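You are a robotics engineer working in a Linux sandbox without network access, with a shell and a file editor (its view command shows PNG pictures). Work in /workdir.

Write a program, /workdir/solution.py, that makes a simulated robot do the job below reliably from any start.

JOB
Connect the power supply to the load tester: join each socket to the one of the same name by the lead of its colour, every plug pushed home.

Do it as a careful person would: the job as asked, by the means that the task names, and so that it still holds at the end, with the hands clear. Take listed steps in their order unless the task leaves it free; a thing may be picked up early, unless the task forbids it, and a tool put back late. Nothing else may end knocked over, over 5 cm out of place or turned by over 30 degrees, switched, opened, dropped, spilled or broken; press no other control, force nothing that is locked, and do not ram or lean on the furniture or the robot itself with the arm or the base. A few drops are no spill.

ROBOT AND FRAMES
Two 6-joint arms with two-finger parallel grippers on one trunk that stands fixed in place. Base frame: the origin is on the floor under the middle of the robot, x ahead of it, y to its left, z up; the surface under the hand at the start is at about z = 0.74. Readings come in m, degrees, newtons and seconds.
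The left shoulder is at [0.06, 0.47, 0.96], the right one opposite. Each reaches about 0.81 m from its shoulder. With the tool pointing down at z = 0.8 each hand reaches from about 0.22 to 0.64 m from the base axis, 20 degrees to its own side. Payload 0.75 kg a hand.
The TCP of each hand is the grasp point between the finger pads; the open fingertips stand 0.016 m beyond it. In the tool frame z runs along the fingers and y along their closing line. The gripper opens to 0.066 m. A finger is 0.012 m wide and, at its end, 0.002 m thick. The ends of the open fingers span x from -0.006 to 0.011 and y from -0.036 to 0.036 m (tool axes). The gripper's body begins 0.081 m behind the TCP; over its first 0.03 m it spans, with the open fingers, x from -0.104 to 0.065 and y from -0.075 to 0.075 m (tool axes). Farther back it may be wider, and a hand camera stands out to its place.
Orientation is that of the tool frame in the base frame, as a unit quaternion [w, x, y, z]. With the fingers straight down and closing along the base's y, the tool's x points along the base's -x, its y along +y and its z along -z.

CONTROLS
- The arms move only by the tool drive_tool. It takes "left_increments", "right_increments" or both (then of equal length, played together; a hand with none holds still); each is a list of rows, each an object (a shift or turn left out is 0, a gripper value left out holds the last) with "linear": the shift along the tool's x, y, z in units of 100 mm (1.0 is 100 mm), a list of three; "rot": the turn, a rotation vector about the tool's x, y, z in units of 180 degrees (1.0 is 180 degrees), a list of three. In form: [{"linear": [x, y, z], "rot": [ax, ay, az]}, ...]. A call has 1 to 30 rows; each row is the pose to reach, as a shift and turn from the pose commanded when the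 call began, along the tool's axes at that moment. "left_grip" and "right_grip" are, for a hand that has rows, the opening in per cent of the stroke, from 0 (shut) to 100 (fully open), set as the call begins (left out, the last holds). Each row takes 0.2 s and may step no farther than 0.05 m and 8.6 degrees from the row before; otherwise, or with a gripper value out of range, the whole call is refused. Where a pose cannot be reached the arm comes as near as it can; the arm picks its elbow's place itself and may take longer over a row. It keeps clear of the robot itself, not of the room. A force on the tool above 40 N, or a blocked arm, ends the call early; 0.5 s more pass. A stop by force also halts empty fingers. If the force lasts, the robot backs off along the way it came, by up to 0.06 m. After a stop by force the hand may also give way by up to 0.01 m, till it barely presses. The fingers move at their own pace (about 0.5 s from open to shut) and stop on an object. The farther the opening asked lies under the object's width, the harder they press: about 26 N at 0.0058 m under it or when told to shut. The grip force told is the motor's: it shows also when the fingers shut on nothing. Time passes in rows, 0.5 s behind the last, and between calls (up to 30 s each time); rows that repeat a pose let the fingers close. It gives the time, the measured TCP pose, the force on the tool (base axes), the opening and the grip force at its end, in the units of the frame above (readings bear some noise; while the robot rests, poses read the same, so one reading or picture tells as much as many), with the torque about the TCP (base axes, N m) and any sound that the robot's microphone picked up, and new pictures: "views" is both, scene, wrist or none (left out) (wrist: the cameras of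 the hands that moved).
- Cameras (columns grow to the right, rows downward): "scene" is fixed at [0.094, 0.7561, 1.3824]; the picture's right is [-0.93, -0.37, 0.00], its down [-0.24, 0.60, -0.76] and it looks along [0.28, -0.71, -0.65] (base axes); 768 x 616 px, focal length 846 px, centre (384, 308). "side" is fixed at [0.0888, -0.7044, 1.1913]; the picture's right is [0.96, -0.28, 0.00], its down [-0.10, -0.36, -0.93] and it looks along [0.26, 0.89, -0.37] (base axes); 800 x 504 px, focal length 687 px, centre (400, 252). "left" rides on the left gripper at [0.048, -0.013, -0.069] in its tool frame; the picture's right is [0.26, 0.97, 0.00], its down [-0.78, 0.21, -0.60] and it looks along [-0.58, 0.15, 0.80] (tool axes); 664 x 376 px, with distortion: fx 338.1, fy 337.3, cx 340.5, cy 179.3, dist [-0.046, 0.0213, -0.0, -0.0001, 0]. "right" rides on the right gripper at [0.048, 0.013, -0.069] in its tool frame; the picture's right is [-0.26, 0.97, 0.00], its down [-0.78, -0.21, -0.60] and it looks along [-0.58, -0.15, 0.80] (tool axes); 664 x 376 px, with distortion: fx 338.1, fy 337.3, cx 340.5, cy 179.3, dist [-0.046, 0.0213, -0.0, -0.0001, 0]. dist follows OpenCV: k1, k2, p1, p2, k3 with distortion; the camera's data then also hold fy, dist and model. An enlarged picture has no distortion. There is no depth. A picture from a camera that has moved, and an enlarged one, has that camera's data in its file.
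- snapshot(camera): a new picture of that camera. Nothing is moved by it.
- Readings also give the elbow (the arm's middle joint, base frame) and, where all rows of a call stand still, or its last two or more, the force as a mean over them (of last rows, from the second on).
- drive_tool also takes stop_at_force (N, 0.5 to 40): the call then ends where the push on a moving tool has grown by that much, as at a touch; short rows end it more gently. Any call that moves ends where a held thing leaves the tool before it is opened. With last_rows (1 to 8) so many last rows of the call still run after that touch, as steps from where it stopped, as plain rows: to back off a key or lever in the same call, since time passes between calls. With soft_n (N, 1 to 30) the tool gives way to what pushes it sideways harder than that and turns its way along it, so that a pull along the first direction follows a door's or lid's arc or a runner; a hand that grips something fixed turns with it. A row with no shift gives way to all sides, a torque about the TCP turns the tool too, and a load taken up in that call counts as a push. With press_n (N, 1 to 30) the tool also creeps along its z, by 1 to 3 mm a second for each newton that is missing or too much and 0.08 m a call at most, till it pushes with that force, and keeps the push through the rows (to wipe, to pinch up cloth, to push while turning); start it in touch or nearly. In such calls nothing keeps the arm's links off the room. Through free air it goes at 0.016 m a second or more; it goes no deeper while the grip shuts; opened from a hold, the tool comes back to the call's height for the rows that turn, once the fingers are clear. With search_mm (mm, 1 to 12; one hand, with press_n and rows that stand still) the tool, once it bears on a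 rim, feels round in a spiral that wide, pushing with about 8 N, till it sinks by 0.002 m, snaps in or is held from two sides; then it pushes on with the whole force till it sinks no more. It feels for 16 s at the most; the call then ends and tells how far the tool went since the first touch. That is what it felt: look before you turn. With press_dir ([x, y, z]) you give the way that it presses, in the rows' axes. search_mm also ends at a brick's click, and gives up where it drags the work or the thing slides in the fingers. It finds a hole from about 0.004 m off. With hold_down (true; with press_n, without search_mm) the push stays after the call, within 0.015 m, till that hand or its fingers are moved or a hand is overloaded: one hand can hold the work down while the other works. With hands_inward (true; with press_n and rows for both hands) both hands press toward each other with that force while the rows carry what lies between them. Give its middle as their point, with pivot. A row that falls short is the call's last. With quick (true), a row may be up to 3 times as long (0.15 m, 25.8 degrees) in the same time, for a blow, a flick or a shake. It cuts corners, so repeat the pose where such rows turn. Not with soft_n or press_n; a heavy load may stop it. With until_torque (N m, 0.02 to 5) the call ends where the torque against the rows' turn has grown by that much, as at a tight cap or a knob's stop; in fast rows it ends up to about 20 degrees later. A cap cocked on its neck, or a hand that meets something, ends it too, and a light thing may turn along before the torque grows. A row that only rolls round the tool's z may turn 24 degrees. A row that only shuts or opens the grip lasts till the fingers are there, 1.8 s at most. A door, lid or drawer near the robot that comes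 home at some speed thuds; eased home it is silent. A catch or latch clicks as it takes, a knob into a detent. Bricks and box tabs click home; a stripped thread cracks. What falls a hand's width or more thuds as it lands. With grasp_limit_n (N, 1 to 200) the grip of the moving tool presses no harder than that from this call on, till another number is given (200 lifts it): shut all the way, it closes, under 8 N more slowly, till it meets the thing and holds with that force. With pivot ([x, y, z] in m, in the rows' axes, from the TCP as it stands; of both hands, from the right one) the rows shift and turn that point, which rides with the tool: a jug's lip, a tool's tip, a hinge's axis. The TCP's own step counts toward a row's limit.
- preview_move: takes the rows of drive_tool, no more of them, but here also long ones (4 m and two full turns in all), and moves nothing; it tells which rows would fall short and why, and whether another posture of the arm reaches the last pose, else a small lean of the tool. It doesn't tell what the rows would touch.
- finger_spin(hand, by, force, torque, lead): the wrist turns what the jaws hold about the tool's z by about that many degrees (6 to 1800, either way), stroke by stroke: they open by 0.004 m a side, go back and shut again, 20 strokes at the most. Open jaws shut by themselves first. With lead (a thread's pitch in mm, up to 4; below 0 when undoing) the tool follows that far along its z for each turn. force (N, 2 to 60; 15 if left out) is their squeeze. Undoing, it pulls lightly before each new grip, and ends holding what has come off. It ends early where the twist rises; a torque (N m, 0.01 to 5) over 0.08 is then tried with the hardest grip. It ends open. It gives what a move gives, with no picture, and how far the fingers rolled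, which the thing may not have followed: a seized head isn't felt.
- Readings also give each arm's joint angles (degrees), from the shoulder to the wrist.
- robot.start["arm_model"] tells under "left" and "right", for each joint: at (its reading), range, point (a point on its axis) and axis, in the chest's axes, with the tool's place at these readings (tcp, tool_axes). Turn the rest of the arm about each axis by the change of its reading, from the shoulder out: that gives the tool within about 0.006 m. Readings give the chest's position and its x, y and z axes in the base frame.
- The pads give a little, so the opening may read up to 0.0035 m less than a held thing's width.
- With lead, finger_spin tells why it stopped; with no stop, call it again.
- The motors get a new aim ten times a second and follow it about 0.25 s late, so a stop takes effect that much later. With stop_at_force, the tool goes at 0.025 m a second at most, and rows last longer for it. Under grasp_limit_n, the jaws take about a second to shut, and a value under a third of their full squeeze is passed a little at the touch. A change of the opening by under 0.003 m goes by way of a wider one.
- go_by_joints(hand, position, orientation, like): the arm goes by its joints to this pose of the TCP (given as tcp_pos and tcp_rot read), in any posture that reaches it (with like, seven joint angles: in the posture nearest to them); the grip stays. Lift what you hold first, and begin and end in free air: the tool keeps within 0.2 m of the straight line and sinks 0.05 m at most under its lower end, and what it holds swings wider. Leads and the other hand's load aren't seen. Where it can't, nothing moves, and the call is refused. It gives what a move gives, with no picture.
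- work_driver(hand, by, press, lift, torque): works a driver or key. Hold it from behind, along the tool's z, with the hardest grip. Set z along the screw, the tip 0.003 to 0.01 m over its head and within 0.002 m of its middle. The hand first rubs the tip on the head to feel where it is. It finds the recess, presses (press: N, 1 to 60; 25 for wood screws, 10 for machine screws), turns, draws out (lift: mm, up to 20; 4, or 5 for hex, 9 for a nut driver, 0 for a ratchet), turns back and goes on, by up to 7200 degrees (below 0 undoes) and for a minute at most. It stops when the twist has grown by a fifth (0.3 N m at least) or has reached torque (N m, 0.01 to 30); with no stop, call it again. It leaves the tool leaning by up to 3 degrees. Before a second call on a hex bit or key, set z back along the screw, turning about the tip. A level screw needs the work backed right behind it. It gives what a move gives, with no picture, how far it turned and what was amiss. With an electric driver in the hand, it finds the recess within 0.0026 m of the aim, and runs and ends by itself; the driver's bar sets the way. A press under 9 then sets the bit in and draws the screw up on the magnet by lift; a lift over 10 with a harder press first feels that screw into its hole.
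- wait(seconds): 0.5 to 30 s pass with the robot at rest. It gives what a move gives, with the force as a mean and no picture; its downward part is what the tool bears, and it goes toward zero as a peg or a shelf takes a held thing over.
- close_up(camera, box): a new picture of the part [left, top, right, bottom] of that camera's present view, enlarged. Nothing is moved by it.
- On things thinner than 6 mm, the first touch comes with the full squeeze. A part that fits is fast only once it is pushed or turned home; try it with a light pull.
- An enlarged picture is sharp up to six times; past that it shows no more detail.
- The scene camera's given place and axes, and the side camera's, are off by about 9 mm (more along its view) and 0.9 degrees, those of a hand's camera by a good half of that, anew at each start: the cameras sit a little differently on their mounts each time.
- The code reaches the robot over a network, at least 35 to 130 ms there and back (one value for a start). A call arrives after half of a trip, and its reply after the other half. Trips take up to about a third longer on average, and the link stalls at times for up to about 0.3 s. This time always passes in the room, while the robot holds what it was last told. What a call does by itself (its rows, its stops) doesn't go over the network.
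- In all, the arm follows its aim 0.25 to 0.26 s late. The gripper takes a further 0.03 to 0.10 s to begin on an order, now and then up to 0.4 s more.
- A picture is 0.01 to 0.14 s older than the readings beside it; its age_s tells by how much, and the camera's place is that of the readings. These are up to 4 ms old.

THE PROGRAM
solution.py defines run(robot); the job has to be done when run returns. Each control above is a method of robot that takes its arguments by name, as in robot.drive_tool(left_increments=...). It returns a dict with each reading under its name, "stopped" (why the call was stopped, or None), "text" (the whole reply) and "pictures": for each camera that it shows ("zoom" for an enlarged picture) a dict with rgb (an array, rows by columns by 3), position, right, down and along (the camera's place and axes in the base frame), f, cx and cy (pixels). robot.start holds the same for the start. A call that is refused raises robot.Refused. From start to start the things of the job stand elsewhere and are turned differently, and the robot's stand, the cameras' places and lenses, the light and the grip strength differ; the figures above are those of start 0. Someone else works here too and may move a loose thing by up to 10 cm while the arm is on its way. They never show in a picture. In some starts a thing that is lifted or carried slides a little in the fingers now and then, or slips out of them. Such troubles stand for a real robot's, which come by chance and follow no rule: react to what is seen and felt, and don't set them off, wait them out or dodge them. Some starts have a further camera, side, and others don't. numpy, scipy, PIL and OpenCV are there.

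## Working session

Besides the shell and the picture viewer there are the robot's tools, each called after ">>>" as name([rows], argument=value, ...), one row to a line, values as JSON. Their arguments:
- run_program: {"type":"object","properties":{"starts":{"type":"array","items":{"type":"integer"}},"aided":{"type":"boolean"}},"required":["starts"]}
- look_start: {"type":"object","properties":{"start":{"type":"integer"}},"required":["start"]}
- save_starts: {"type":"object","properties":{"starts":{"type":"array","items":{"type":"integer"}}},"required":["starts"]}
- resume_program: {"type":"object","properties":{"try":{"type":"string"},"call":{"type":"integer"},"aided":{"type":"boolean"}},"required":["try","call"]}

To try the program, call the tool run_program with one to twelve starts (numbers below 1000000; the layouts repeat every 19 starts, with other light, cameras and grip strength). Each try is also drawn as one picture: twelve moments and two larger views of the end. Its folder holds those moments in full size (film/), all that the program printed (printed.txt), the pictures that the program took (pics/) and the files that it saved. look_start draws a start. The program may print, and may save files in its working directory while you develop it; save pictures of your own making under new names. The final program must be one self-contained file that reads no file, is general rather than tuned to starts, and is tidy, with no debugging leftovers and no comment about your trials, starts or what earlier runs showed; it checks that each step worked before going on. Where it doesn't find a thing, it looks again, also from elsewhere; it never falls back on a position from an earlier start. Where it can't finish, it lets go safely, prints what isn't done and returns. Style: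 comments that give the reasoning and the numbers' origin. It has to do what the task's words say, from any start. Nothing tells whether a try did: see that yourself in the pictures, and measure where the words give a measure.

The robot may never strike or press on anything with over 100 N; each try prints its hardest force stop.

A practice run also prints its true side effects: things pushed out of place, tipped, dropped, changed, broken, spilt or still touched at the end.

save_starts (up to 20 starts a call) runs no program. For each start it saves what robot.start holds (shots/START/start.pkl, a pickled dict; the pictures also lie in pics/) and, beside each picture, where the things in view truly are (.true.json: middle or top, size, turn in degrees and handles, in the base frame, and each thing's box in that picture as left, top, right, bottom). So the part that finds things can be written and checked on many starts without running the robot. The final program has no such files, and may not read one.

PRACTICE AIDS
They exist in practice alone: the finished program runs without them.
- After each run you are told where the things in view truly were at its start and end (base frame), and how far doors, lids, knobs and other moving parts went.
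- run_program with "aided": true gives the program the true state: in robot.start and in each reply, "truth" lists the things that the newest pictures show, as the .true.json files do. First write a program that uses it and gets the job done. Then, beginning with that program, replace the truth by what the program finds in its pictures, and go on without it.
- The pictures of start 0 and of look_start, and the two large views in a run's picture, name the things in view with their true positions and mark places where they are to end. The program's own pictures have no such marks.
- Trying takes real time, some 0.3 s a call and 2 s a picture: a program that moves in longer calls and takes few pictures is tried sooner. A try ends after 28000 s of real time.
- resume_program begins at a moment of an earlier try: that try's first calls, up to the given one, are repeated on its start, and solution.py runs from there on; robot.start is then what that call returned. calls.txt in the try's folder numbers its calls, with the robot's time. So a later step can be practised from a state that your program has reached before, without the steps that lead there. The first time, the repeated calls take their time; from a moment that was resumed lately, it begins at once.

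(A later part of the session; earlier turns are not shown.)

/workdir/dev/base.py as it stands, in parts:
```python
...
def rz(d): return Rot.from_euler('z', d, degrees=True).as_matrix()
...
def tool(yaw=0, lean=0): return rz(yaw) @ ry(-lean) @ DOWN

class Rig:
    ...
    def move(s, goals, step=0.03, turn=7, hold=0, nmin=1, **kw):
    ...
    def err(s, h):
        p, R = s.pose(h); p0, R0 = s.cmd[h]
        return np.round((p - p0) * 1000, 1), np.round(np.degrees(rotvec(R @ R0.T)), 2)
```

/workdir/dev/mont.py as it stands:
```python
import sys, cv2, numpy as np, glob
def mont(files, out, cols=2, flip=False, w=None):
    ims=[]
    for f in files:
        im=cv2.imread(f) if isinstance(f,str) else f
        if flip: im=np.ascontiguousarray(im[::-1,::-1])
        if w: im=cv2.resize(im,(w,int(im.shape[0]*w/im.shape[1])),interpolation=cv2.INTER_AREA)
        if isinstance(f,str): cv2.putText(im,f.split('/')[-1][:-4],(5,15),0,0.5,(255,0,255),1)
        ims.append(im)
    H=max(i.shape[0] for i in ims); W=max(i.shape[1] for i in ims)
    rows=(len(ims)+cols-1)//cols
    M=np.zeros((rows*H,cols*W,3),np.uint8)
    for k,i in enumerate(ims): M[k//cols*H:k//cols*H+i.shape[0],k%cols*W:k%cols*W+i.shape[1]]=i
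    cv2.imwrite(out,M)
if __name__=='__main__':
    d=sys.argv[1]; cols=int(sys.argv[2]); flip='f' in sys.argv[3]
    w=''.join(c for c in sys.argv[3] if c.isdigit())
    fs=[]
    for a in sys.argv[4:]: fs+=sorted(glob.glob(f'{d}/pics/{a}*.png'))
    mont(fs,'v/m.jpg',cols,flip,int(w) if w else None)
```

View /workdir/v/m1.jpg

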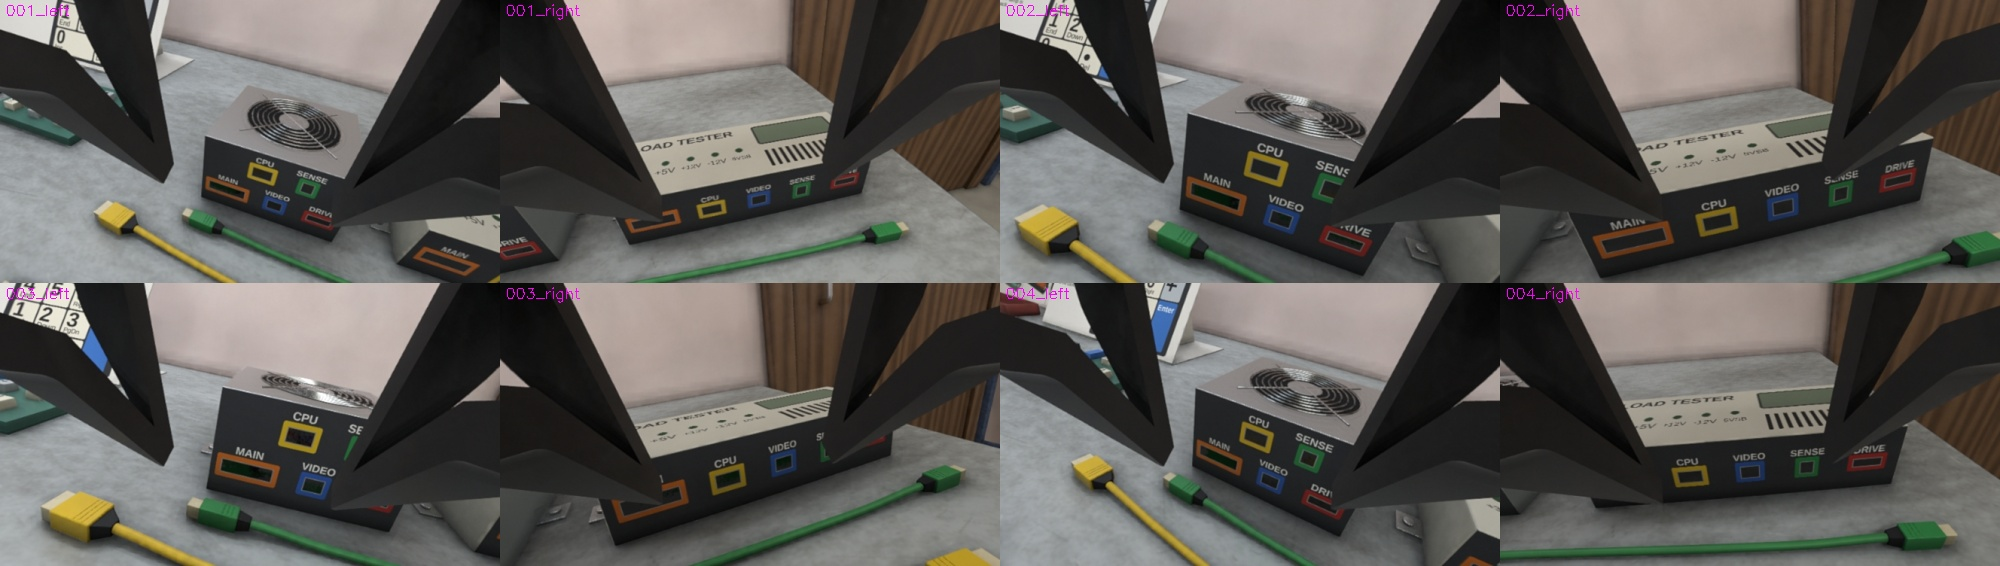

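View /workdir/v/m.jpg

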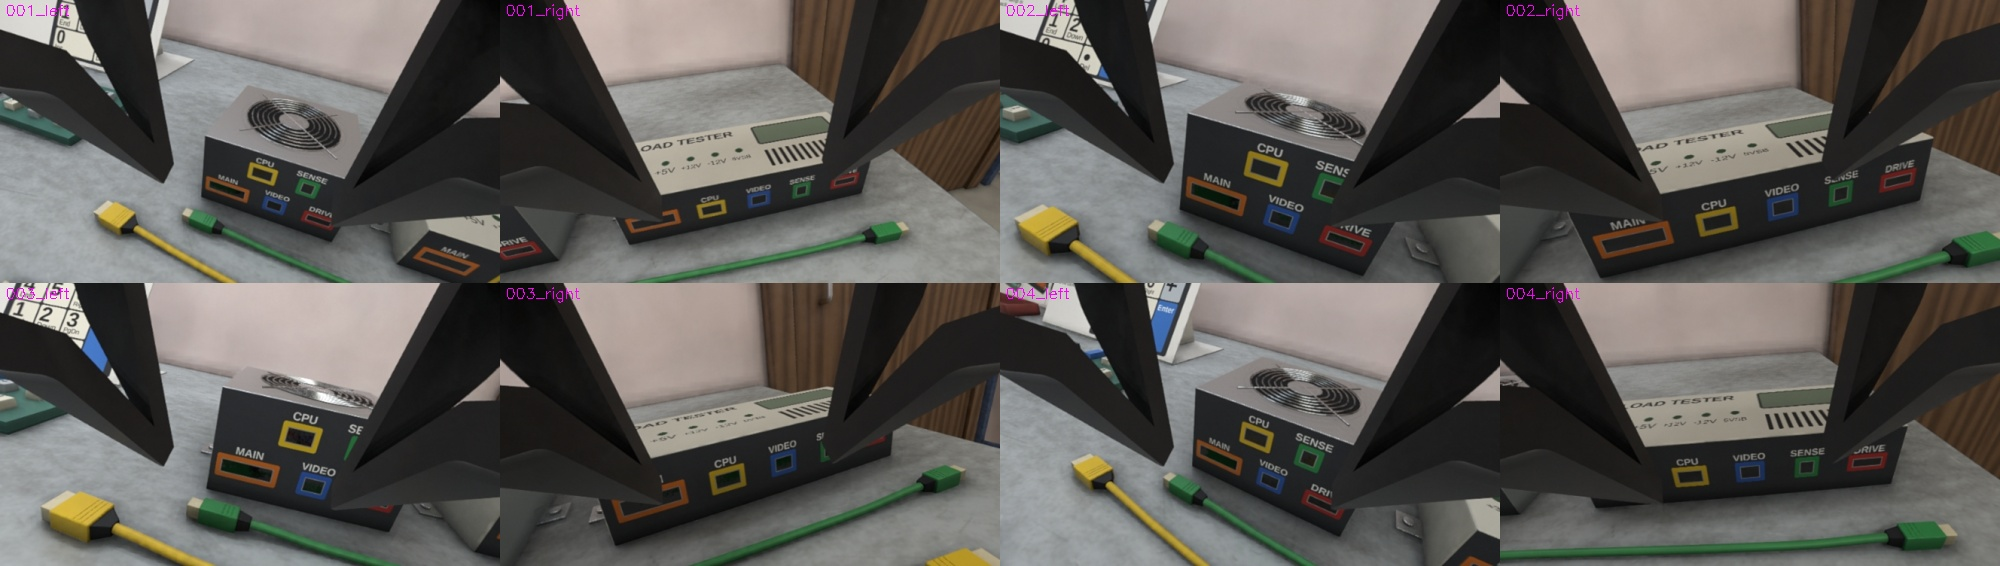

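```bash
cd /workdir; python3 dev/mont.py runs/003_start5 3 n 103 106 107; cat runs/003_start5/pics/10[367]_zoom.json; tail -8 runs/003_start5/calls.txt
```

```text
{"position": [0.2354, -0.6921, 1.363], "right": [0.9647, -0.2635, 0.0], "down": [-0.1594, -0.5835, -0.7963], "along": [0.2098, 0.7681, -0.6049], "f": 1704.4, "cx": 475.0, "cy": 333.4, "age_s": 0.105}{"position": [0.2354, -0.6921, 1.363], "right": [0.9647, -0.2635, 0.0], "down": [-0.1594, -0.5835, -0.7963], "along": [0.2098, 0.7681, -0.6049], "f": 1704.4, "cx": 475.0, "cy": 333.4, "age_s": 0.058}{"position": [0.2354, -0.6921, 1.363], "right": [0.9647, -0.2635, 0.0], "down": [-0.1594, -0.5835, -0.7963], "along": [0.2098, 0.7681, -0.6049], "f": 3776.9, "cx": 560.4, "cy": 229.1, "age_s": 0.064}86 73.2 s drive_tool
87 74.1 s drive_tool
88 74.9 s drive_tool
89 77.1 s drive_tool
90 77.2 s close_up
91 80.5 s drive_tool
92 80.6 s close_up
93 80.7 s close_up
```

View /workdir/v/m.jpg

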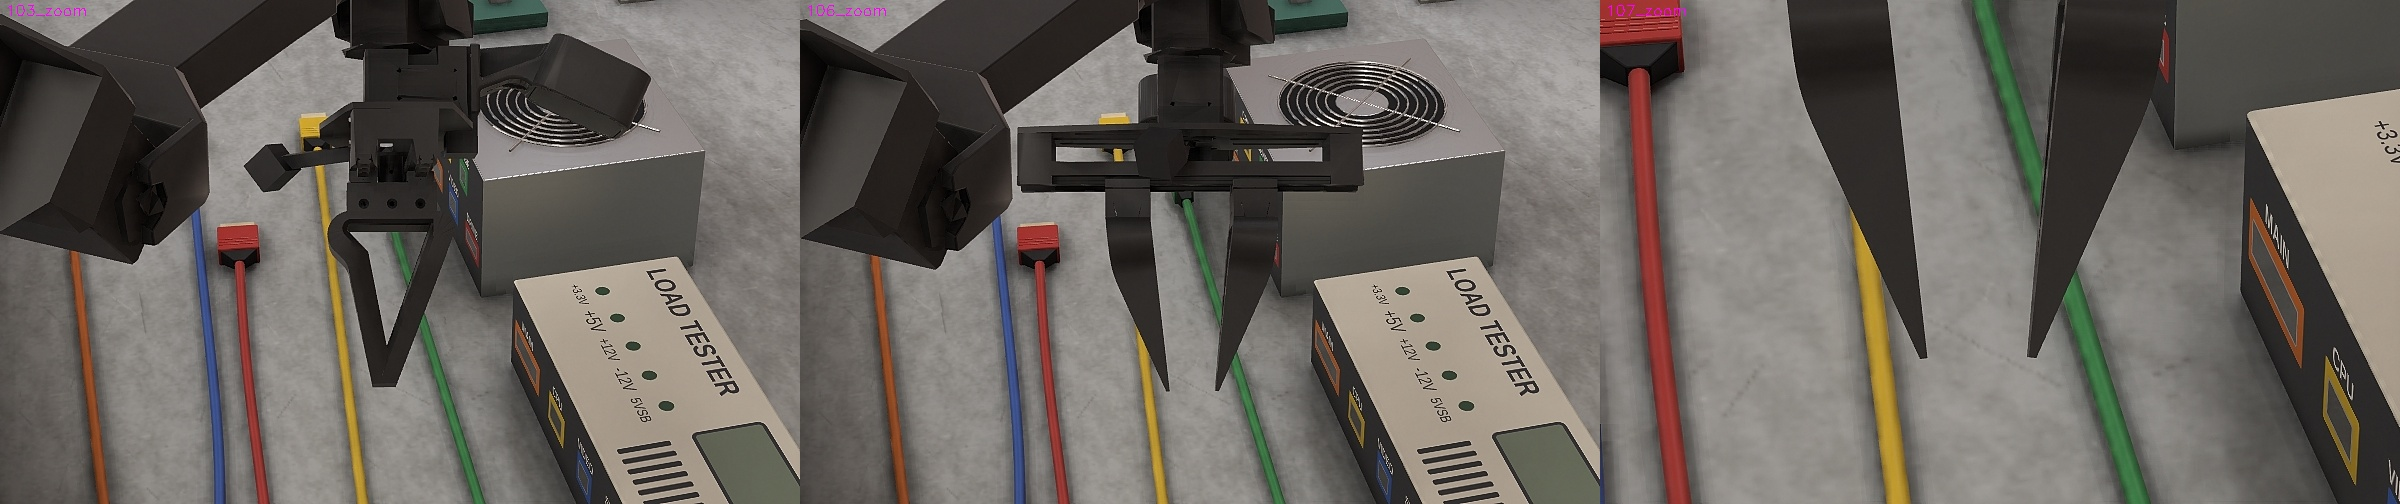

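```bash
cd /workdir; cat > dev/vis0.py <<'EOF'
import numpy as np, cv2, json, glob
from scipy.spatial.transform import Rotation as Rot
from scipy.optimize import least_squares
HUES = dict(red=(0,9), orange=(23,9), yellow=(48,11), green=(135,25), blue=(220,16))
def load(path):
    d = json.load(open(path[:-4] + '.json')); d['rgb'] = cv2.imread(path)[..., ::-1].copy(); return d
def undist(d):
    K = np.array([[d['f'],0,d['cx']],[0,d.get('fy',d['f']),d['cy']],[0,0,1]])
    im = d['rgb']
    if 'dist' in d: im = cv2.undistort(im, K, np.array(d['dist'],float))
    return im, K
def masks(im):
    hsv = cv2.cvtColor(im.astype(np.float32)/255, cv2.COLOR_RGB2HSV)
    out = {}
    for c,(h,w) in HUES.items():
        dh = np.abs((hsv[...,0]-h+180)%360-180)
        out[c] = ((dh<w)&(hsv[...,1]>0.45)&(hsv[...,2]>0.15)).astype(np.uint8)
    return out
def edge(im, p, n, r):
    t = np.arange(-r, r+0.01, 0.25)
    P = (p[:,None]+t[None,:,None]*n[:,None]).astype(np.float32)
    prof = cv2.remap(im.astype(np.float32), P[...,0], P[...,1], cv2.INTER_LINEAR)
    a = prof[:,:3].mean(1); b = prof[:,-3:].mean(1); d = a-b
    s = ((prof-b[:,None])*d[:,None]).sum(2)/((d*d).sum(1)[:,None]+1e-6)
    off = -r + (np.clip(s,0,1).sum(1)-0.5)*0.25
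    return p+off[:,None]*n, np.linalg.norm(d,axis=1)
def frames(im):
    out=[]
    for c,m in masks(im).items():
        cs,hi = cv2.findContours(m, cv2.RETR_CCOMP, cv2.CHAIN_APPROX_NONE)
        for i,ct in enumerate(cs):
            if hi[0,i,3]!=-1 or hi[0,i,2]==-1 or cv2.contourArea(ct)<300: continue
            k=hi[0,i,2]; holes=[]
            while k!=-1: holes.append(cv2.contourArea(cs[k])); k=hi[0,k,0]
            if max(holes)<0.15*cv2.contourArea(ct): continue
            hull=cv2.convexHull(ct)
            if cv2.contourArea(ct)<0.9*cv2.contourArea(hull): continue
            q=cv2.approxPolyN(hull,4).reshape(4,2).astype(float)
            if q.min()<2 or q[:,0].max()>im.shape[1]-3 or q[:,1].max()>im.shape[0]-3: continue
            out.append((c,q))
    return out
EOF
cat > dev/panelfit.py <<'EOF'
import sys; sys.path.insert(0,'dev')
from vis0 import *
files = [f for f in sorted(glob.glob('runs/002*/pics/*.png')+glob.glob('runs/003*/pics/*.png')) if '/000' not in f and ('left' in f or 'right' in f or ('zoom' in f and '002_start0' in f and int(f.split('/')[-1][:3])<8))]
# rough models: (y, z) of the centres, size
M = {'psu': dict(orange=(35,20,46,17), blue=(-8,20,21,17), red=(-42,20,30,13), yellow=(12,48,25,17), green=(-24,48,17,17)),
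     'tester': dict(orange=(85,20,46,17), yellow=(35,20,25,17), blue=(-5,20,21,17), green=(-45,20,17,17), red=(-85,20,30,13))}
obs={'psu':[], 'tester':[]}
for f in files:
    d=load(f); im,K=undist(d); Rw=np.array([d['right'],d['down'],d['along']])
    box='psu' if d['position'][1]>0.08 else 'tester'
    fr=frames(im); pts=[]; cor=[]
    for c,q in fr:
        ray=np.c_[(q-K[:2,2])/np.diag(K)[:2],np.ones(4)]@Rw
        W=np.array(d['position'])+ray*((0.48-d['position'][0])/ray[:,0])[:,None]
        ym=W[:,1].mean()
        if abs(ym-d['position'][1])>0.15 or (box=='psu' and c=='orange' and ym<d['position'][1]-0.05) or (box=='tester' and c=='red' and ym>d['position'][1]+0.05): continue
        Y=W[:,1]-ym; Z=W[:,2]-W[:,2].mean()
        top=np.argsort(-Z); t=sorted(top[:2],key=lambda i:-Y[i]); b=sorted(top[2:],key=lambda i:Y[i])
        q=q[t+b]; sg=[(1,1),(-1,1),(-1,-1),(1,-1)]
        cor.append((c,q))
        for k in range(4):
            a,b=q[k],q[(k+1)%4]; L=np.linalg.norm(b-a); n=np.array([b[1]-a[1],a[0]-b[0]])/L
            if n@((a+b)/2-q.mean(0))<0: n=-n
            s=np.linspace(0.2,0.8,8); p=a+s[:,None]*(b-a)
            for it in range(2): p,con=edge(im,p,np.tile(n,(8,1)),2.25)
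            for pp in p[con>30]: pts.append((c,k,pp))
    if len(cor)<2: continue
    X=np.array([[0,M[box][c][0]+s[0]*M[box][c][2]/2,M[box][c][1]+s[1]*M[box][c][3]/2] for c,q in cor for s in sg])
    ok,rv,tv=cv2.solvePnP(X,np.vstack([q for c,q in cor]),K,None,flags=cv2.SOLVEPNP_SQPNP)
    obs[box].append((f,K,np.r_[rv.ravel(),tv.ravel()],pts,d)); print(f,box,[c for c,q in cor])
cols=list(HUES)
import pickle
res={}
for box in obs:
    O=obs[box]
    def fun(x):
        m=x[:20].reshape(5,4); r=[]
        for i,(f,K,_,pts,d) in enumerate(O):
            R=Rot.from_rotvec(x[20+6*i:23+6*i]).as_matrix(); t=x[23+6*i:26+6*i]
            ci=np.array([cols.index(p[0]) for p in pts]); k=np.array([p[1] for p in pts]); uv=np.array([p[2] for p in pts])
            S=np.array([(1,1),(-1,1),(-1,-1),(1,-1)])
            def pr(s):
                X=np.c_[np.zeros(len(k)),m[ci,:2]+s*m[ci,2:]/2]@R.T+t
                return X[:,:2]/X[:,2:]*np.diag(K)[:2]+K[:2,2]
            a,b=pr(S[k]),pr(S[(k+1)%4]); e=b-a
            r.append((e[:,0]*(uv-a)[:,1]-e[:,1]*(uv-a)[:,0])/np.linalg.norm(e,axis=1))
        r.append(100*np.array([m[1,0]-M[box]['orange'][0],m[1,1]-20,m[1,2]-46]))
        return np.concatenate(r)
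    x0=np.r_[np.array([M[box][c] for c in cols],float).ravel(),np.concatenate([o[2] for o in O])]
    s=least_squares(fun,x0,loss='soft_l1',f_scale=0.2,x_scale='jac',max_nfev=200)
    print(box,'med',np.median(np.abs(s.fun)))
    for c,m in zip(cols,s.x[:20].reshape(5,4)): print('  ',c,m.round(2))
    for i,o in enumerate(O):
        R=Rot.from_rotvec(s.x[20+6*i:23+6*i]).as_matrix(); t=s.x[23+6*i:26+6*i]; d=o[4]
        Rw=np.array([d['right'],d['down'],d['along']]).T
        print(o[0][5:], (-R.T@t).round(1), d['position'], np.degrees(Rot.from_matrix(R.T@Rw.T).as_rotvec()).round(2))
EOF
python3 dev/panelfit.py
```

```text
runs/002_start0/pics/001_left.png psu ['red', 'orange', 'yellow', 'green', 'blue']
runs/002_start0/pics/001_right.png tester ['red', 'orange', 'green', 'blue']
runs/002_start0/pics/002_zoom.png psu ['red', 'yellow', 'green', 'blue']
runs/002_start0/pics/003_zoom.png tester ['red', 'green', 'blue']
runs/002_start0/pics/004_left.png psu ['red', 'orange', 'green', 'blue']
runs/002_start0/pics/004_right.png tester ['red', 'yellow', 'green', 'blue']
runs/002_start0/pics/005_zoom.png psu ['red', 'blue']
runs/002_start0/pics/006_zoom.png tester ['green', 'blue']
runs/002_start0/pics/007_zoom.png psu ['red', 'orange', 'green', 'blue']
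runs/002_start0/pics/013_left.png psu ['red', 'orange', 'blue']
runs/002_start0/pics/013_right.png tester ['red', 'yellow', 'green']
runs/003_start10/pics/001_left.png psu ['red', 'orange', 'yellow', 'green', 'blue']
runs/003_start10/pics/001_right.png tester ['red', 'orange', 'green', 'blue']
runs/003_start10/pics/002_left.png psu ['red', 'orange', 'yellow', 'green', 'blue']
runs/003_start10/pics/002_right.png tester ['yellow', 'green', 'blue']
runs/003_start10/pics/003_left.png psu ['orange', 'yellow', 'green', 'blue']
runs/003_start10/pics/003_right.png tester ['green', 'blue']
runs/003_start10/pics/004_left.png psu ['red', 'yellow', 'green', 'blue']
runs/003_start10/pics/004_right.png tester ['red', 'green', 'blue']
runs/003_start5/pics/001_left.png psu ['orange', 'yellow', 'green', 'blue']
runs/003_start5/pics/001_right.png tester ['yellow', 'green', 'blue']
runs/003_start5/pics/002_left.png psu ['red', 'orange', 'yellow', 'blue']
runs/003_start5/pics/002_right.png tester ['orange', 'yellow', 'green', 'blue']
runs/003_start5/pics/003_left.png psu ['orange', 'yellow', 'blue']
runs/003_start5/pics/003_right.png tester ['yellow', 'blue']
runs/003_start5/pics/004_left.png psu ['orange', 'yellow', 'green', 'blue']
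runs/003_start5/pics/004_right.png tester ['red', 'yellow', 'green', 'blue']
psu med 0.1154548740951997
   red [-58.17  19.98  30.68  15.63]
   orange [35.   20.   46.   19.16]
   yellow [ 4.63 53.94 26.55 19.21]
   green [-37.24  54.17  18.45  19.19]
   blue [-14.43  20.    22.28  19.18]
002_start0/pics/001_left.png [-113.2  -64.6  169.3] [0.3527, 0.198, 0.9263] [-1.78 -1.87  3.64]
002_start0/pics/002_zoom.png [-111.9  -64.6  168.8] [0.3528, 0.1981, 0.9255] [-1.88 -1.39  3.73]
002_start0/pics/004_left.png [-81.7 -68.   89.1] [0.3855, 0.1957, 0.8409] [-2.86 -0.91  2.76]
002_start0/pics/005_zoom.png [-80.9 -68.1  90. ] [0.3855, 0.1958, 0.8408] [-2.85 -0.27  2.8 ]
002_start0/pics/007_zoom.png [-81.7 -68.   89. ] [0.3855, 0.1958, 0.8408] [-2.85 -0.93  2.8 ]
002_start0/pics/013_left.png [-81.4 -69.8  89.1] [0.3855, 0.1939, 0.8405] [-2.83 -0.52  2.8 ]
003_start10/pics/001_left.png [-169.6  -32.2  197.4] [0.2921, 0.1539, 0.9566] [ 2.95  1.44 -2.83]
003_start10/pics/002_left.png [-135.1  -33.4  128.3] [0.3243, 0.1515, 0.883] [ 3.85  0.99 -1.73]
003_start10/pics/003_left.png [-151.5    7.3  103.9] [0.3019, 0.1942, 0.8567] [ 4.04 -0.26 -0.91]
003_start10/pics/004_left.png [-151.4  -71.2  147. ] [0.3104, 0.113, 0.9047] [ 3.72  1.19 -2.28]
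003_start5/pics/001_left.png [-175.9   -9.3  204.6] [0.2902, 0.1924, 0.9558] [-3.24  1.21  3.29]
003_start5/pics/002_left.png [-143.3   -9.4  133.7] [0.3232, 0.1905, 0.8826] [-2.84  0.9   3.88]
003_start5/pics/003_left.png [-164.4   33.7  110.1] [0.3006, 0.2334, 0.8593] [-2.75  0.6   4.25]
003_start5/pics/004_left.png [-155.2  -49.4  156.4] [0.3108, 0.1504, 0.9065] [-2.7   1.28  3.64]
tester med 0.08692087623271827
   red [-104.99   20.21   30.63   15.67]
   orange [85.   20.   46.   18.88]
   yellow [31.82 20.15 26.3  19.08]
   green [-57.48  20.24  18.35  19.1 ]
   blue [-13.79  20.2   22.27  19.16]
002_start0/pics/001_right.png [-130.7  -15.6  163.5] [0.3331, -0.0264, 0.9146] [-1.62  0.79  3.56]
002_start0/pics/003_zoom.png [-128.1  -15.7  165.3] [0.3332, -0.0264, 0.9144] [-1.59  1.76  3.59]
002_start0/pics/004_right.png [-83.5 -14.8  91.4] [0.3803, -0.0257, 0.8378] [-2.42  1.69  2.91]
002_start0/pics/006_zoom.png [-83.6 -15.4  91.6] [0.3803, -0.0256, 0.8378] [-2.22  1.76  3.14]
002_start0/pics/013_right.png [-82.7 -15.4  89.9] [0.3814, -0.026, 0.8364] [-2.39  1.6   2.93]
003_start10/pics/001_right.png [-172.3    0.4  193.3] [0.2931, -0.0685, 0.9554] [ 1.39 -1.56 -4.67]
003_start10/pics/002_right.png [-133.8    2.2  135.3] [0.3226, -0.0667, 0.8844] [ 1.5   1.18 -5.09]
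003_start10/pics/003_right.png [-152.9   41.9  101.8] [0.3029, -0.0285, 0.862] [ 0.86 -2.8  -6.39]
003_start10/pics/004_right.png [-159.1  -40.6  131.7] [0.3078, -0.1127, 0.8952] [ 1.52 -3.48 -4.99]
003_start5/pics/001_right.png [-174.2   30.2  192.5] [0.2914, -0.0328, 0.9531] [-1.51 -1.6   0.93]
003_start5/pics/002_right.png [-136.7   32.1  129.6] [0.3253, -0.0305, 0.882] [-2.06 -0.24  0.77]
003_start5/pics/003_right.png [-159.4   72.2  106.5] [0.3017, 0.0109, 0.8615] [-2.34 -1.05  0.35]
003_start5/pics/004_right.png [-161.3   -8.1  132.8] [0.3055, -0.073, 0.8943] [-1.87 -3.44  0.75]
```

```bash
cd /workdir; cat > dev/e3.py <<'EOF'
def run(robot):
    g = Rig(robot); LEAN = 20
    def zoom(cam, box):
        return robot.close_up(camera=cam, box=[int(b) for b in box])
    def show(tag):
        r = g.last
        print(tag, r['time_s'], [(h, r[h + '_tcp_pos'], g.err(h)[0].tolist(), r[h + '_force'], r[h + '_width'], r[h + '_gripper_force'], r[h + '_joint angles']) for h in ('left', 'right')])
        if 'truth' in r: print('   ', [(t['centre'], t['yaw'], t['tilt']) for t in r['truth'] if t['name'] == COL + ' block plug'])
    COL = 'red'
    P = sorted([t for t in robot.start['truth'] if t['name'] == COL + ' block plug'], key=lambda t: -t['centre'][1])
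    G = {}
    for h, t in zip(('left', 'right'), P):
        yaw = t['yaw'] + 90
        yaw = (yaw + 180) % 360 - 180
        a = rz(yaw)[:, 0]
        G[h] = (np.array([t['centre'][0], t['centre'][1], 0.74 + 0.018]) - 0.0075 * a, yaw)
    up = np.array([0, 0, 1.])
    g.move({h: (G[h][0] + 0.10 * up, tool(G[h][1], LEAN)) for h in G}, views='both'); show('high')
    g.move({h: (G[h][0] + 0.04 * up, tool(G[h][1], LEAN)) for h in G}, views='both', left_grip=65, right_grip=65); show('hover')
    g.move({h: (G[h][0] + 0.012 * up, tool(G[h][1], LEAN)) for h in G}, views='wrist', step=0.01); show('low')
    for k in range(5):
        g.move({h: (G[h][0] + (0.003 - 0.003 * k) * up, tool(G[h][1], LEAN)) for h in G}, step=0.005); show('down')
    g.move({h: g.cmd[h] for h in G}, left_grip=0, right_grip=0, hold=3, views='wrist'); show('grip')
    g.move({h: (G[h][0] + 0.06 * up, tool(G[h][1], LEAN)) for h in G}, step=0.015, views='both'); show('lift')
    zoom('left', [200, 60, 420, 200]); zoom('right', [260, 60, 480, 200])
    goal = {'left': np.array([0.43, 0.14, 0.79]), 'right': np.array([0.43, -0.13, 0.79])}
    for k in range(1, 5):
        f = k / 4
        g.move({h: (G[h][0] * (1 - f) + goal[h] * f + 0.06 * (1 - f) * up, tool(G[h][1] * (1 - f), LEAN)) for h in G}, views='both' if k % 2 == 0 else 'none'); show('carry')
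    zoom('left', [200, 60, 420, 200]); zoom('right', [260, 60, 480, 200])
EOF
cat dev/base.py dev/e3.py > solution.py
```

```text
(no output)
```

>>> run_program(starts=[5], aided=true)

```text
start 5: the program ran to its end; ended at 20 s after 18 calls; force stops 0; side effects: wr drive plug supply is still touched; wr drive plug tester is still touched; picture: runs/004_start5/film.png
truly, at the start (base frame, m): orange test lead middle [0.229, 0.083, 0.744]; orange block plug middle [0.232, 0.304, 0.746], turned -1.0 degrees; orange block plug middle [0.226, -0.138, 0.746], turned 179.0 degrees; blue test lead middle [0.3, 0.12, 0.744]; blue block plug middle [0.318, 0.34, 0.746], turned -4.0 degrees; blue block plug middle [0.275, -0.1, 0.746], turned 171.0 degrees; red test lead middle [0.309, -0.015, 0.744]; red block plug middle [0.333, 0.205, 0.746], turned -7.0 degrees; red block plug middle [0.278, -0.233, 0.746], turned 169.0 degrees; yellow test lead middle [0.379, 0.109, 0.744]; yellow block plug middle [0.406, 0.328, 0.746], turned -7.0 degrees; yellow block plug middle [0.352, -0.111, 0.746], turned 173.0 degrees; green test lead middle [0.425, 0.031, 0.744]; green block plug middle [0.436, 0.252, 0.746], turned -3.0 degrees; green block plug middle [0.413, -0.189, 0.746], turned 177.0 degrees
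truly, at the end (base frame, m): orange test lead middle [0.229, 0.083, 0.744]; orange block plug middle [0.232, 0.304, 0.746], turned -1.0 degrees; orange block plug middle [0.226, -0.138, 0.746], turned 179.0 degrees; blue test lead middle [0.298, 0.118, 0.744]; blue block plug middle [0.272, 0.334, 0.746], turned 16.0 degrees; blue block plug middle [0.276, -0.1, 0.746], turned 168.0 degrees; red test lead middle [0.347, 0.001, 0.763]; red block plug middle [0.442, 0.143, 0.779], turned -85.0 degrees; red block plug middle [0.438, -0.134, 0.782], turned -88.0 degrees; yellow test lead middle [0.379, 0.109, 0.744]; yellow block plug middle [0.406, 0.328, 0.746], turned -7.0 degrees; yellow block plug middle [0.352, -0.111, 0.746], turned 173.0 degrees; green test lead middle [0.425, 0.031, 0.744]; green block plug middle [0.436, 0.252, 0.746], turned -3.0 degrees; green block plug middle [0.413, -0.189, 0.746], turned 177.0 degrees; five key cap middle [0.542, 0.488, 0.754], turned -90.0 degrees
746], 169.0, 90)]
down 10.6 [('left', [0.3349, 0.1935, 0.763], [2.8, -4.1, 14.0], [-4.4, 3.9, 24.3], 0.0437, 2.0, [52.3, 36.1, 0.0, 100.1, -16.5, 58.6, 145.1]), ('right', [0.28, -0.2225, 0.7581], [0.6, 3.1, 9.1], [-3.7, -2.8, 14.7], 0.0426, 0.1, [53.4, 31.5, 0.0, 111.1, -10.1, 55.4, 161.8])]
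    [([0.333, 0.205, 0.746], -7.0, 90), ([0.278, -0.233, 0.746], 169.0, 90)]
grip 12.2 [('left', [0.3316, 0.192, 0.7628], [-0.5, -5.6, 13.8], [-6.4, 3.6, 26.9], 0.025, 33.6, [52.7, 36.0, 0.0, 100.1, -16.3, 58.8, 144.3]), ('right', [0.2855, -0.2235, 0.7577], [6.1, 2.1, 8.7], [0.3, -3.6, 15.3], 0.0252, 33.0, [52.8, 31.6, 0.0, 110.9, -10.7, 55.0, 162.0])]
    [([0.326, 0.206, 0.748], -4.0, 93), ([0.285, -0.234, 0.749], 171.0, 91)]
lift 13.9 [('left', [0.3273, 0.1943, 0.8107], [-4.8, -3.3, -7.3], [-0.5, -4.3, -2.0], 0.0248, 33.0, [52.9, 29.8, 0.0, 100.1, -15.0, 65.6, 143.6]), ('right', [0.2769, -0.2236, 0.8145], [-2.5, 2.0, -3.5], [0.9, 4.2, -2.1], 0.0252, 32.8, [53.6, 23.4, 0.0, 110.8, -9.2, 64.2, 159.5])]
    [([0.321, 0.208, 0.796], -3.0, 93), ([0.277, -0.234, 0.806], 172.0, 92)]
carry 15.6 [('left', [0.3549, 0.1835, 0.813], [-1.7, 0.3, 2.0], [-1.0, 2.3, 0.0], 0.0248, 33.0, [52.7, 30.3, 0.0, 98.5, -20.4, 61.7, 126.6]), ('right', [0.3162, -0.2033, 0.8138], [-0.9, -1.6, 2.8], [-1.5, -1.5, 0.8], 0.0252, 33.0, [54.1, 26.5, 0.0, 105.3, -16.6, 62.4, 140.0])]
    [([0.354, 0.197, 0.797], -23.0, 92), ([0.319, -0.214, 0.805], -164.0, 92)]
carry 17.0 [('left', [0.3789, 0.1698, 0.8057], [-2.1, 1.0, 1.7], [-2.0, 1.9, 0.8], 0.0248, 33.3, [52.2, 31.5, 0.0, 98.1, -24.5, 54.8, 108.9]), ('right', [0.3524, -0.178, 0.8068], [-2.3, -0.2, 2.8], [-1.2, -1.7, 0.2], 0.0252, 33.2, [54.1, 29.5, 0.0, 101.5, -23.1, 56.6, 118.9])]
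    [([0.384, 0.181, 0.79], -44.0, 92), ([0.359, -0.188, 0.797], -139.0, 92)]
carry 18.5 [('left', [0.4025, 0.1546, 0.7976], [-3.0, 0.2, 0.6], [-1.4, 1.8, 1.1], 0.0248, 33.1, [50.6, 32.8, 0.0, 97.6, -26.3, 46.7, 89.5]), ('right', [0.3907, -0.156, 0.8], [-1.7, -2.1, 3.0], [-1.8, -2.3, 0.4], 0.0252, 33.0, [51.8, 32.0, 0.0, 98.6, -26.2, 48.2, 94.8])]
    [([0.413, 0.163, 0.783], -64.0, 93), ([0.399, -0.163, 0.79], -114.0, 91)]
carry 20.0 [('left', [0.4284, 0.1403, 0.7919], [-1.6, 0.3, 1.9], [-2.5, 0.9, 0.0], 0.0248, 32.7, [47.6, 34.2, 0.0, 96.2, -23.6, 38.4, 64.8]), ('right', [0.4272, -0.1311, 0.7921], [-2.8, -1.1, 2.1], [-1.9, -1.8, 0.4], 0.0252, 33.1, [48.5, 35.0, 0.0, 94.6, -23.5, 39.4, 65.7])]
    [([0.442, 0.143, 0.779], -85.0, 94), ([0.436, -0.135, 0.782], -88.0, 91)]
```

```bash
cd /workdir; ls runs/004_start5/pics | grep png | tr '\n' ' '; cat runs/004_start5/printed.txt
```

```text
000_left.png 000_right.png 000_scene.png 000_side.png 001_left.png 001_right.png 001_scene.png 002_left.png 002_right.png 002_scene.png 003_left.png 003_right.png 010_left.png 010_right.png 011_left.png 011_right.png 011_scene.png 012_zoom.png 013_zoom.png 015_left.png 015_right.png 015_scene.png 017_left.png 017_right.png 017_scene.png 018_zoom.png 019_zoom.png high 3.7 [('left', [0.3305, 0.1963, 0.8624], [-1.6, -1.3, 4.4], [-1.1, 1.6, 0.7], 0.066, 0.1, [52.5, 23.9, 0.0, 98.3, -14.6, 72.7, 141.5]), ('right', [0.2811, -0.2235, 0.8633], [1.7, 2.1, 5.3], [-0.8, 0.2, 0.7], 0.0659, 0.0, [53.3, 17.3, 0.0, 108.8, -9.2, 71.4, 158.3])]
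    [([0.333, 0.205, 0.746], -7.0, 90), ([0.278, -0.233, 0.746], 169.0, 90)]
hover 4.8 [('left', [0.3329, 0.1933, 0.8043], [0.8, -4.3, 6.3], [0.9, -0.8, 0.8], 0.0433, 0.0, [52.5, 30.6, 0.0, 100.0, -15.4, 64.0, 144.1]), ('right', [0.2809, -0.2218, 0.8041], [1.5, 3.8, 6.1], [0.0, 1.1, 1.0], 0.043, 0.0, [53.3, 24.8, 0.0, 110.8, -9.3, 62.0, 159.6])]
    [([0.333, 0.205, 0.746], -7.0, 90), ([0.278, -0.233, 0.746], 169.0, 90)]
low 6.1 [('left', [0.3335, 0.1936, 0.7748], [1.4, -4.0, 4.8], [-0.6, -0.7, 2.0], 0.0433, 0.0, [52.3, 34.4, 0.0, 100.2, -16.0, 60.2, 145.3]), ('right', [0.2808, -0.2214, 0.7759], [1.4, 4.2, 5.9], [0.0, 1.0, 1.5], 0.043, 0.1, [53.3, 28.8, 0.0, 111.1, -9.7, 57.7, 160.4])]
    [([0.333, 0.205, 0.746], -7.0, 90), ([0.278, -0.233, 0.746], 169.0, 90)]
down 7.1 [('left', [0.3336, 0.1939, 0.7656], [1.5, -3.7, 4.6], [-0.6, -0.3, 0.3], 0.0433, 0.0, [52.3, 35.6, 0.0, 100.2, -16.2, 59.0, 145.7]), ('right', [0.2801, -0.2222, 0.7661], [0.7, 3.4, 5.1], [-0.6, 0.1, 1.9], 0.043, 0.0, [53.3, 30.3, 0.0, 111.1, -9.8, 56.5, 160.8])]
    [([0.333, 0.205, 0.746], -7.0, 90), ([0.278, -0.233, 0.746], 169.0, 90)]
down 8.0 [('left', [0.3339, 0.1937, 0.7637], [1.8, -3.9, 5.7], [0.4, -0.2, 4.3], 0.0433, 0.7, [52.3, 35.9, 0.0, 100.3, -16.3, 58.7, 145.8]), ('right', [0.2798, -0.2227, 0.762], [0.4, 2.9, 4.0], [-1.2, -0.3, 0.8], 0.043, 0.0, [53.3, 30.9, 0.0, 111.1, -9.9, 56.1, 160.9])]
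    [([0.333, 0.205, 0.746], -7.0, 90), ([0.278, -0.233, 0.746], 169.0, 90)]
down 9.0 [('left', [0.3341, 0.1937, 0.7634], [2.0, -3.9, 8.4], [-1.0, 0.2, 10.9], 0.0431, 0.2, [52.3, 35.9, 0.0, 100.3, -16.4, 58.6, 145.7]), ('right', [0.2797, -0.2226, 0.7599], [0.3, 3.0, 4.9], [-0.8, -0.8, 1.3], 0.043, 0.0, [53.3, 31.3, 0.0, 111.1, -9.9, 55.7, 161.0])]
    [([0.333, 0.205, 0.746], -7.0, 90), ([0.278, -0.233, 0.746], 169.0, 90)]
down 9.8 [('left', [0.3345, 0.1937, 0.7632], [2.4, -3.9, 11.2], [-2.6, 4.0, 18.5], 0.0432, 0.8, [52.3, 36.0, 0.0, 100.1, -16.4, 58.6, 145.3]), ('right', [0.2799, -0.2226, 0.7583], [0.5, 3.0, 6.3], [-1.8, -1.6, 5.8], 0.0431, 0.1, [53.3, 31.5, 0.0, 111.1, -10.0, 55.5, 161.3])]
    [([0.333, 0.205, 0.746], -7.0, 90), ([0.278, -0.233, 0.746], 169.0, 90)]
down 10.6 [('left', [0.3349, 0.1935, 0.763], [2.8, -4.1, 14.0], [-4.4, 3.9, 24.3], 0.0437, 2.0, [52.3, 36.1, 0.0, 100.1, -16.5, 58.6, 145.1]), ('right', [0.28, -0.2225, 0.7581], [0.6, 3.1, 9.1], [-3.7, -2.8, 14.7], 0.0426, 0.1, [53.4, 31.5, 0.0, 111.1, -10.1, 55.4, 161.8])]
    [([0.333, 0.205, 0.746], -7.0, 90), ([0.278, -0.233, 0.746], 169.0, 90)]
grip 12.2 [('left', [0.3316, 0.192, 0.7628], [-0.5, -5.6, 13.8], [-6.4, 3.6, 26.9], 0.025, 33.6, [52.7, 36.0, 0.0, 100.1, -16.3, 58.8, 144.3]), ('right', [0.2855, -0.2235, 0.7577], [6.1, 2.1, 8.7], [0.3, -3.6, 15.3], 0.0252, 33.0, [52.8, 31.6, 0.0, 110.9, -10.7, 55.0, 162.0])]
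    [([0.326, 0.206, 0.748], -4.0, 93), ([0.285, -0.234, 0.749], 171.0, 91)]
lift 13.9 [('left', [0.3273, 0.1943, 0.8107], [-4.8, -3.3, -7.3], [-0.5, -4.3, -2.0], 0.0248, 33.0, [52.9, 29.8, 0.0, 100.1, -15.0, 65.6, 143.6]), ('right', [0.2769, -0.2236, 0.8145], [-2.5, 2.0, -3.5], [0.9, 4.2, -2.1], 0.0252, 32.8, [53.6, 23.4, 0.0, 110.8, -9.2, 64.2, 159.5])]
    [([0.321, 0.208, 0.796], -3.0, 93), ([0.277, -0.234, 0.806], 172.0, 92)]
carry 15.6 [('left', [0.3549, 0.1835, 0.813], [-1.7, 0.3, 2.0], [-1.0, 2.3, 0.0], 0.0248, 33.0, [52.7, 30.3, 0.0, 98.5, -20.4, 61.7, 126.6]), ('right', [0.3162, -0.2033, 0.8138], [-0.9, -1.6, 2.8], [-1.5, -1.5, 0.8], 0.0252, 33.0, [54.1, 26.5, 0.0, 105.3, -16.6, 62.4, 140.0])]
    [([0.354, 0.197, 0.797], -23.0, 92), ([0.319, -0.214, 0.805], -164.0, 92)]
carry 17.0 [('left', [0.3789, 0.1698, 0.8057], [-2.1, 1.0, 1.7], [-2.0, 1.9, 0.8], 0.0248, 33.3, [52.2, 31.5, 0.0, 98.1, -24.5, 54.8, 108.9]), ('right', [0.3524, -0.178, 0.8068], [-2.3, -0.2, 2.8], [-1.2, -1.7, 0.2], 0.0252, 33.2, [54.1, 29.5, 0.0, 101.5, -23.1, 56.6, 118.9])]
    [([0.384, 0.181, 0.79], -44.0, 92), ([0.359, -0.188, 0.797], -139.0, 92)]
carry 18.5 [('left', [0.4025, 0.1546, 0.7976], [-3.0, 0.2, 0.6], [-1.4, 1.8, 1.1], 0.0248, 33.1, [50.6, 32.8, 0.0, 97.6, -26.3, 46.7, 89.5]), ('right', [0.3907, -0.156, 0.8], [-1.7, -2.1, 3.0], [-1.8, -2.3, 0.4], 0.0252, 33.0, [51.8, 32.0, 0.0, 98.6, -26.2, 48.2, 94.8])]
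    [([0.413, 0.163, 0.783], -64.0, 93), ([0.399, -0.163, 0.79], -114.0, 91)]
carry 20.0 [('left', [0.4284, 0.1403, 0.7919], [-1.6, 0.3, 1.9], [-2.5, 0.9, 0.0], 0.0248, 32.7, [47.6, 34.2, 0.0, 96.2, -23.6, 38.4, 64.8]), ('right', [0.4272, -0.1311, 0.7921], [-2.8, -1.1, 2.1], [-1.9, -1.8, 0.4], 0.0252, 33.1, [48.5, 35.0, 0.0, 94.6, -23.5, 39.4, 65.7])]
    [([0.442, 0.143, 0.779], -85.0, 94), ([0.436, -0.135, 0.782], -88.0, 91)]
```

```bash
cd /workdir; python3 dev/mont.py runs/004_start5 4 f520 001_[lr] 002_[lr] 010 011_[lr] 017_[lr] 018 019; cp v/m.jpg v/m1.jpg; python3 dev/mont.py runs/004_start5 2 n 011_s 017_s
```

```text
(no output)
```

View /workdir/v/m1.jpg

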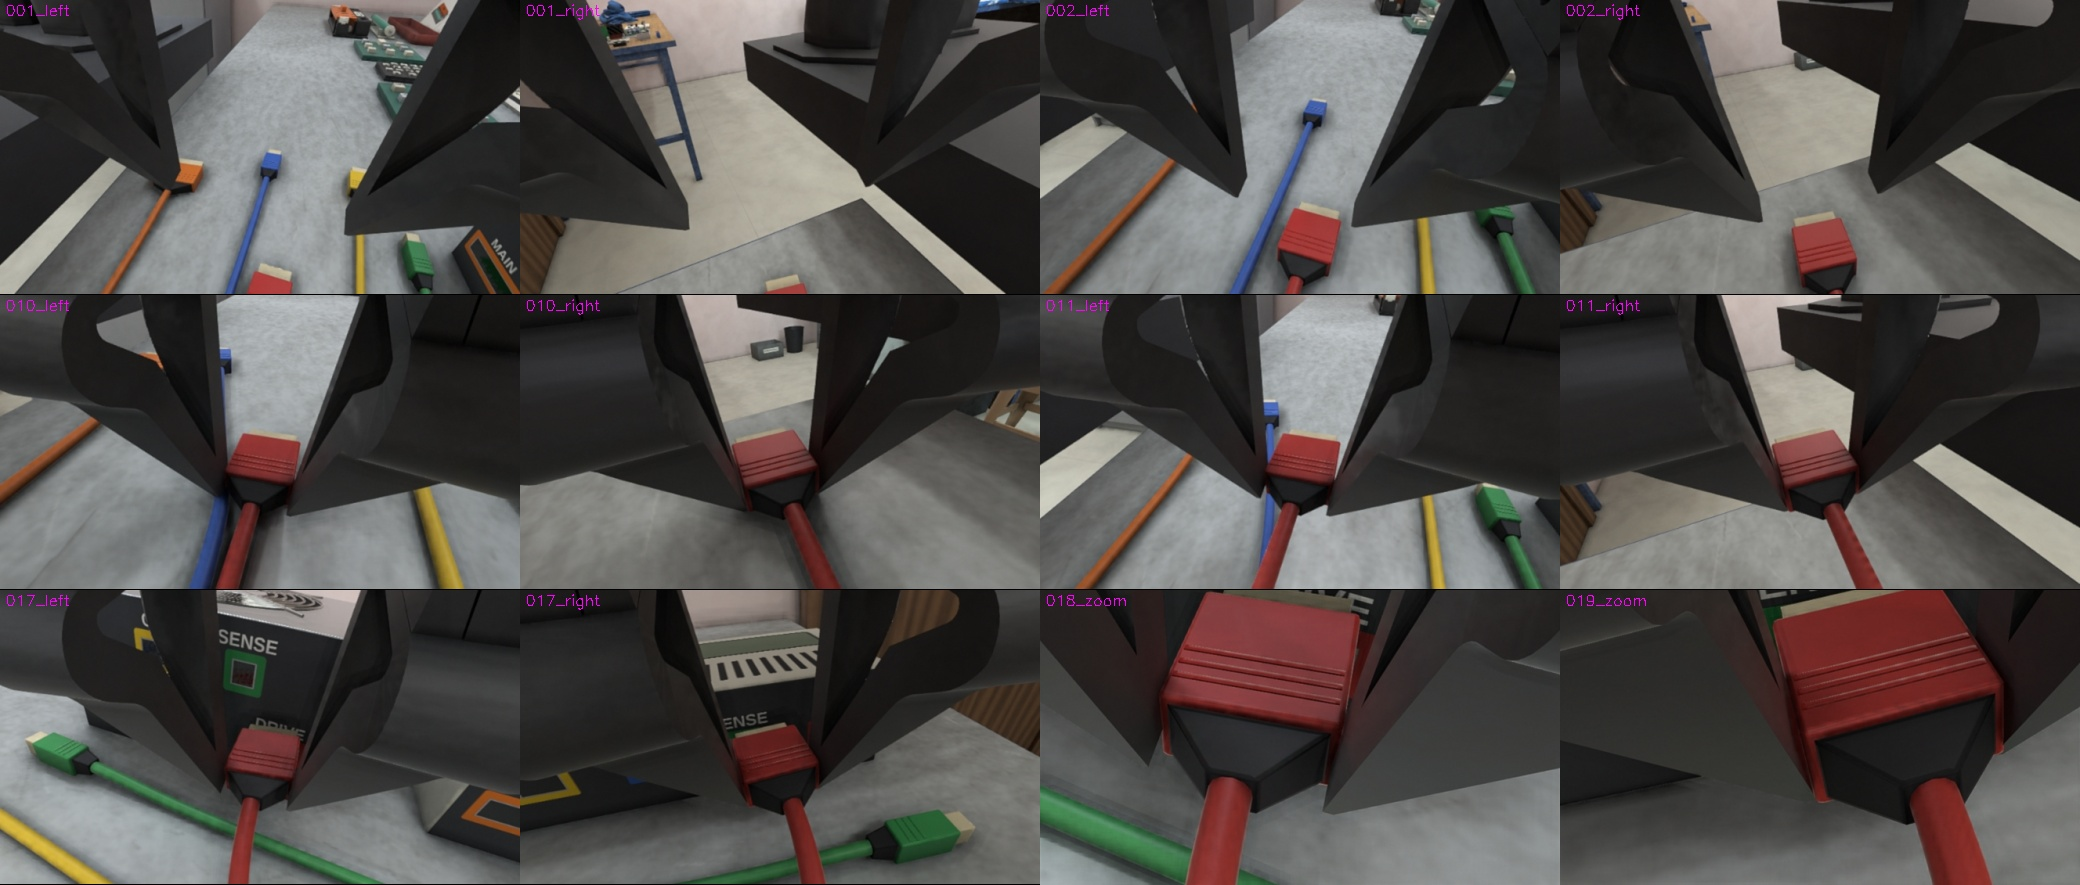

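View /workdir/v/m.jpg

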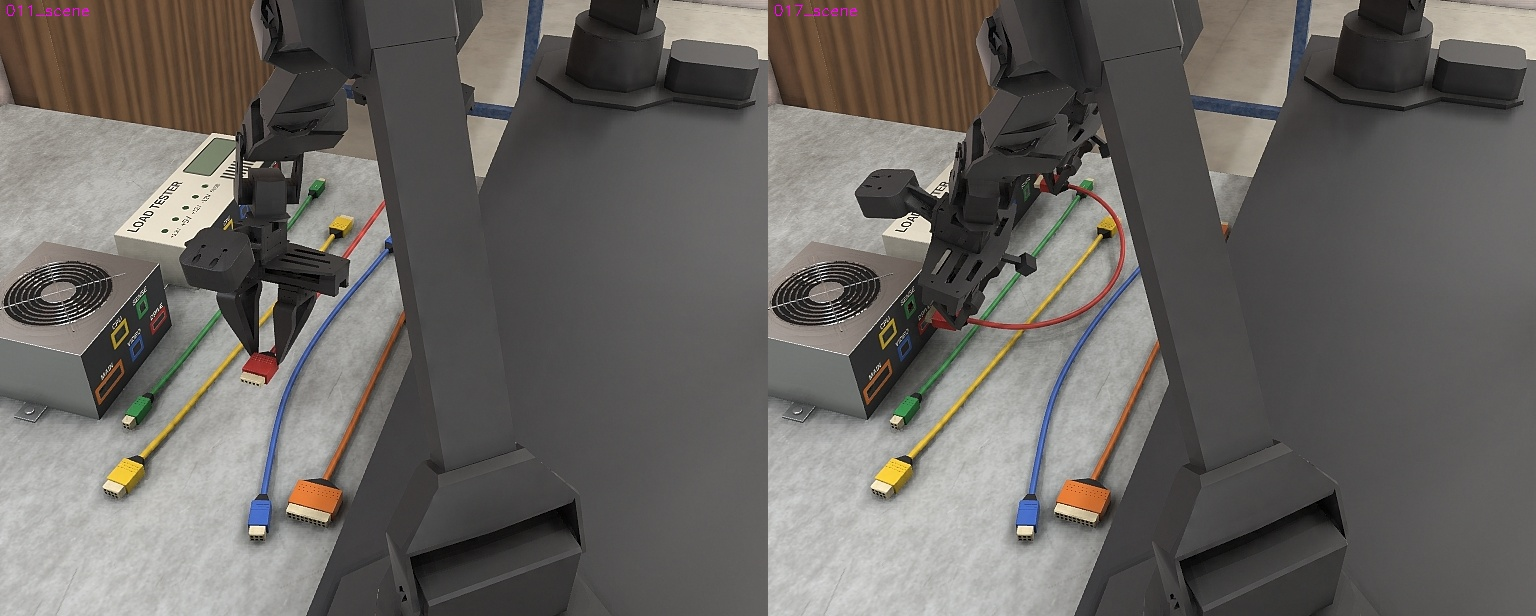

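```bash
cd /workdir; python3 - <<'EOF'
import cv2, numpy as np
def L(f,flip=True):
    a=cv2.imread(f); return np.ascontiguousarray(a[::-1,::-1]) if flip else a
def Z(a,s): return cv2.resize(a,None,fx=s,fy=s,interpolation=cv2.INTER_CUBIC)
g=lambda a: (255*(a/255.)**0.7).astype(np.uint8)
A=Z(g(L('runs/004_start5/pics/018_zoom.png')[0:330,130:460]),2)
B=Z(L('runs/002_start0/pics/008_zoom.png',False)[340:580,340:580],2.75)
C=Z(L('runs/002_start0/pics/002_zoom.png')[212:377,105:270],4)
cv2.imwrite('v/m.png',np.hstack([A,B,C]))
EOF
```

```text
(no output)
```

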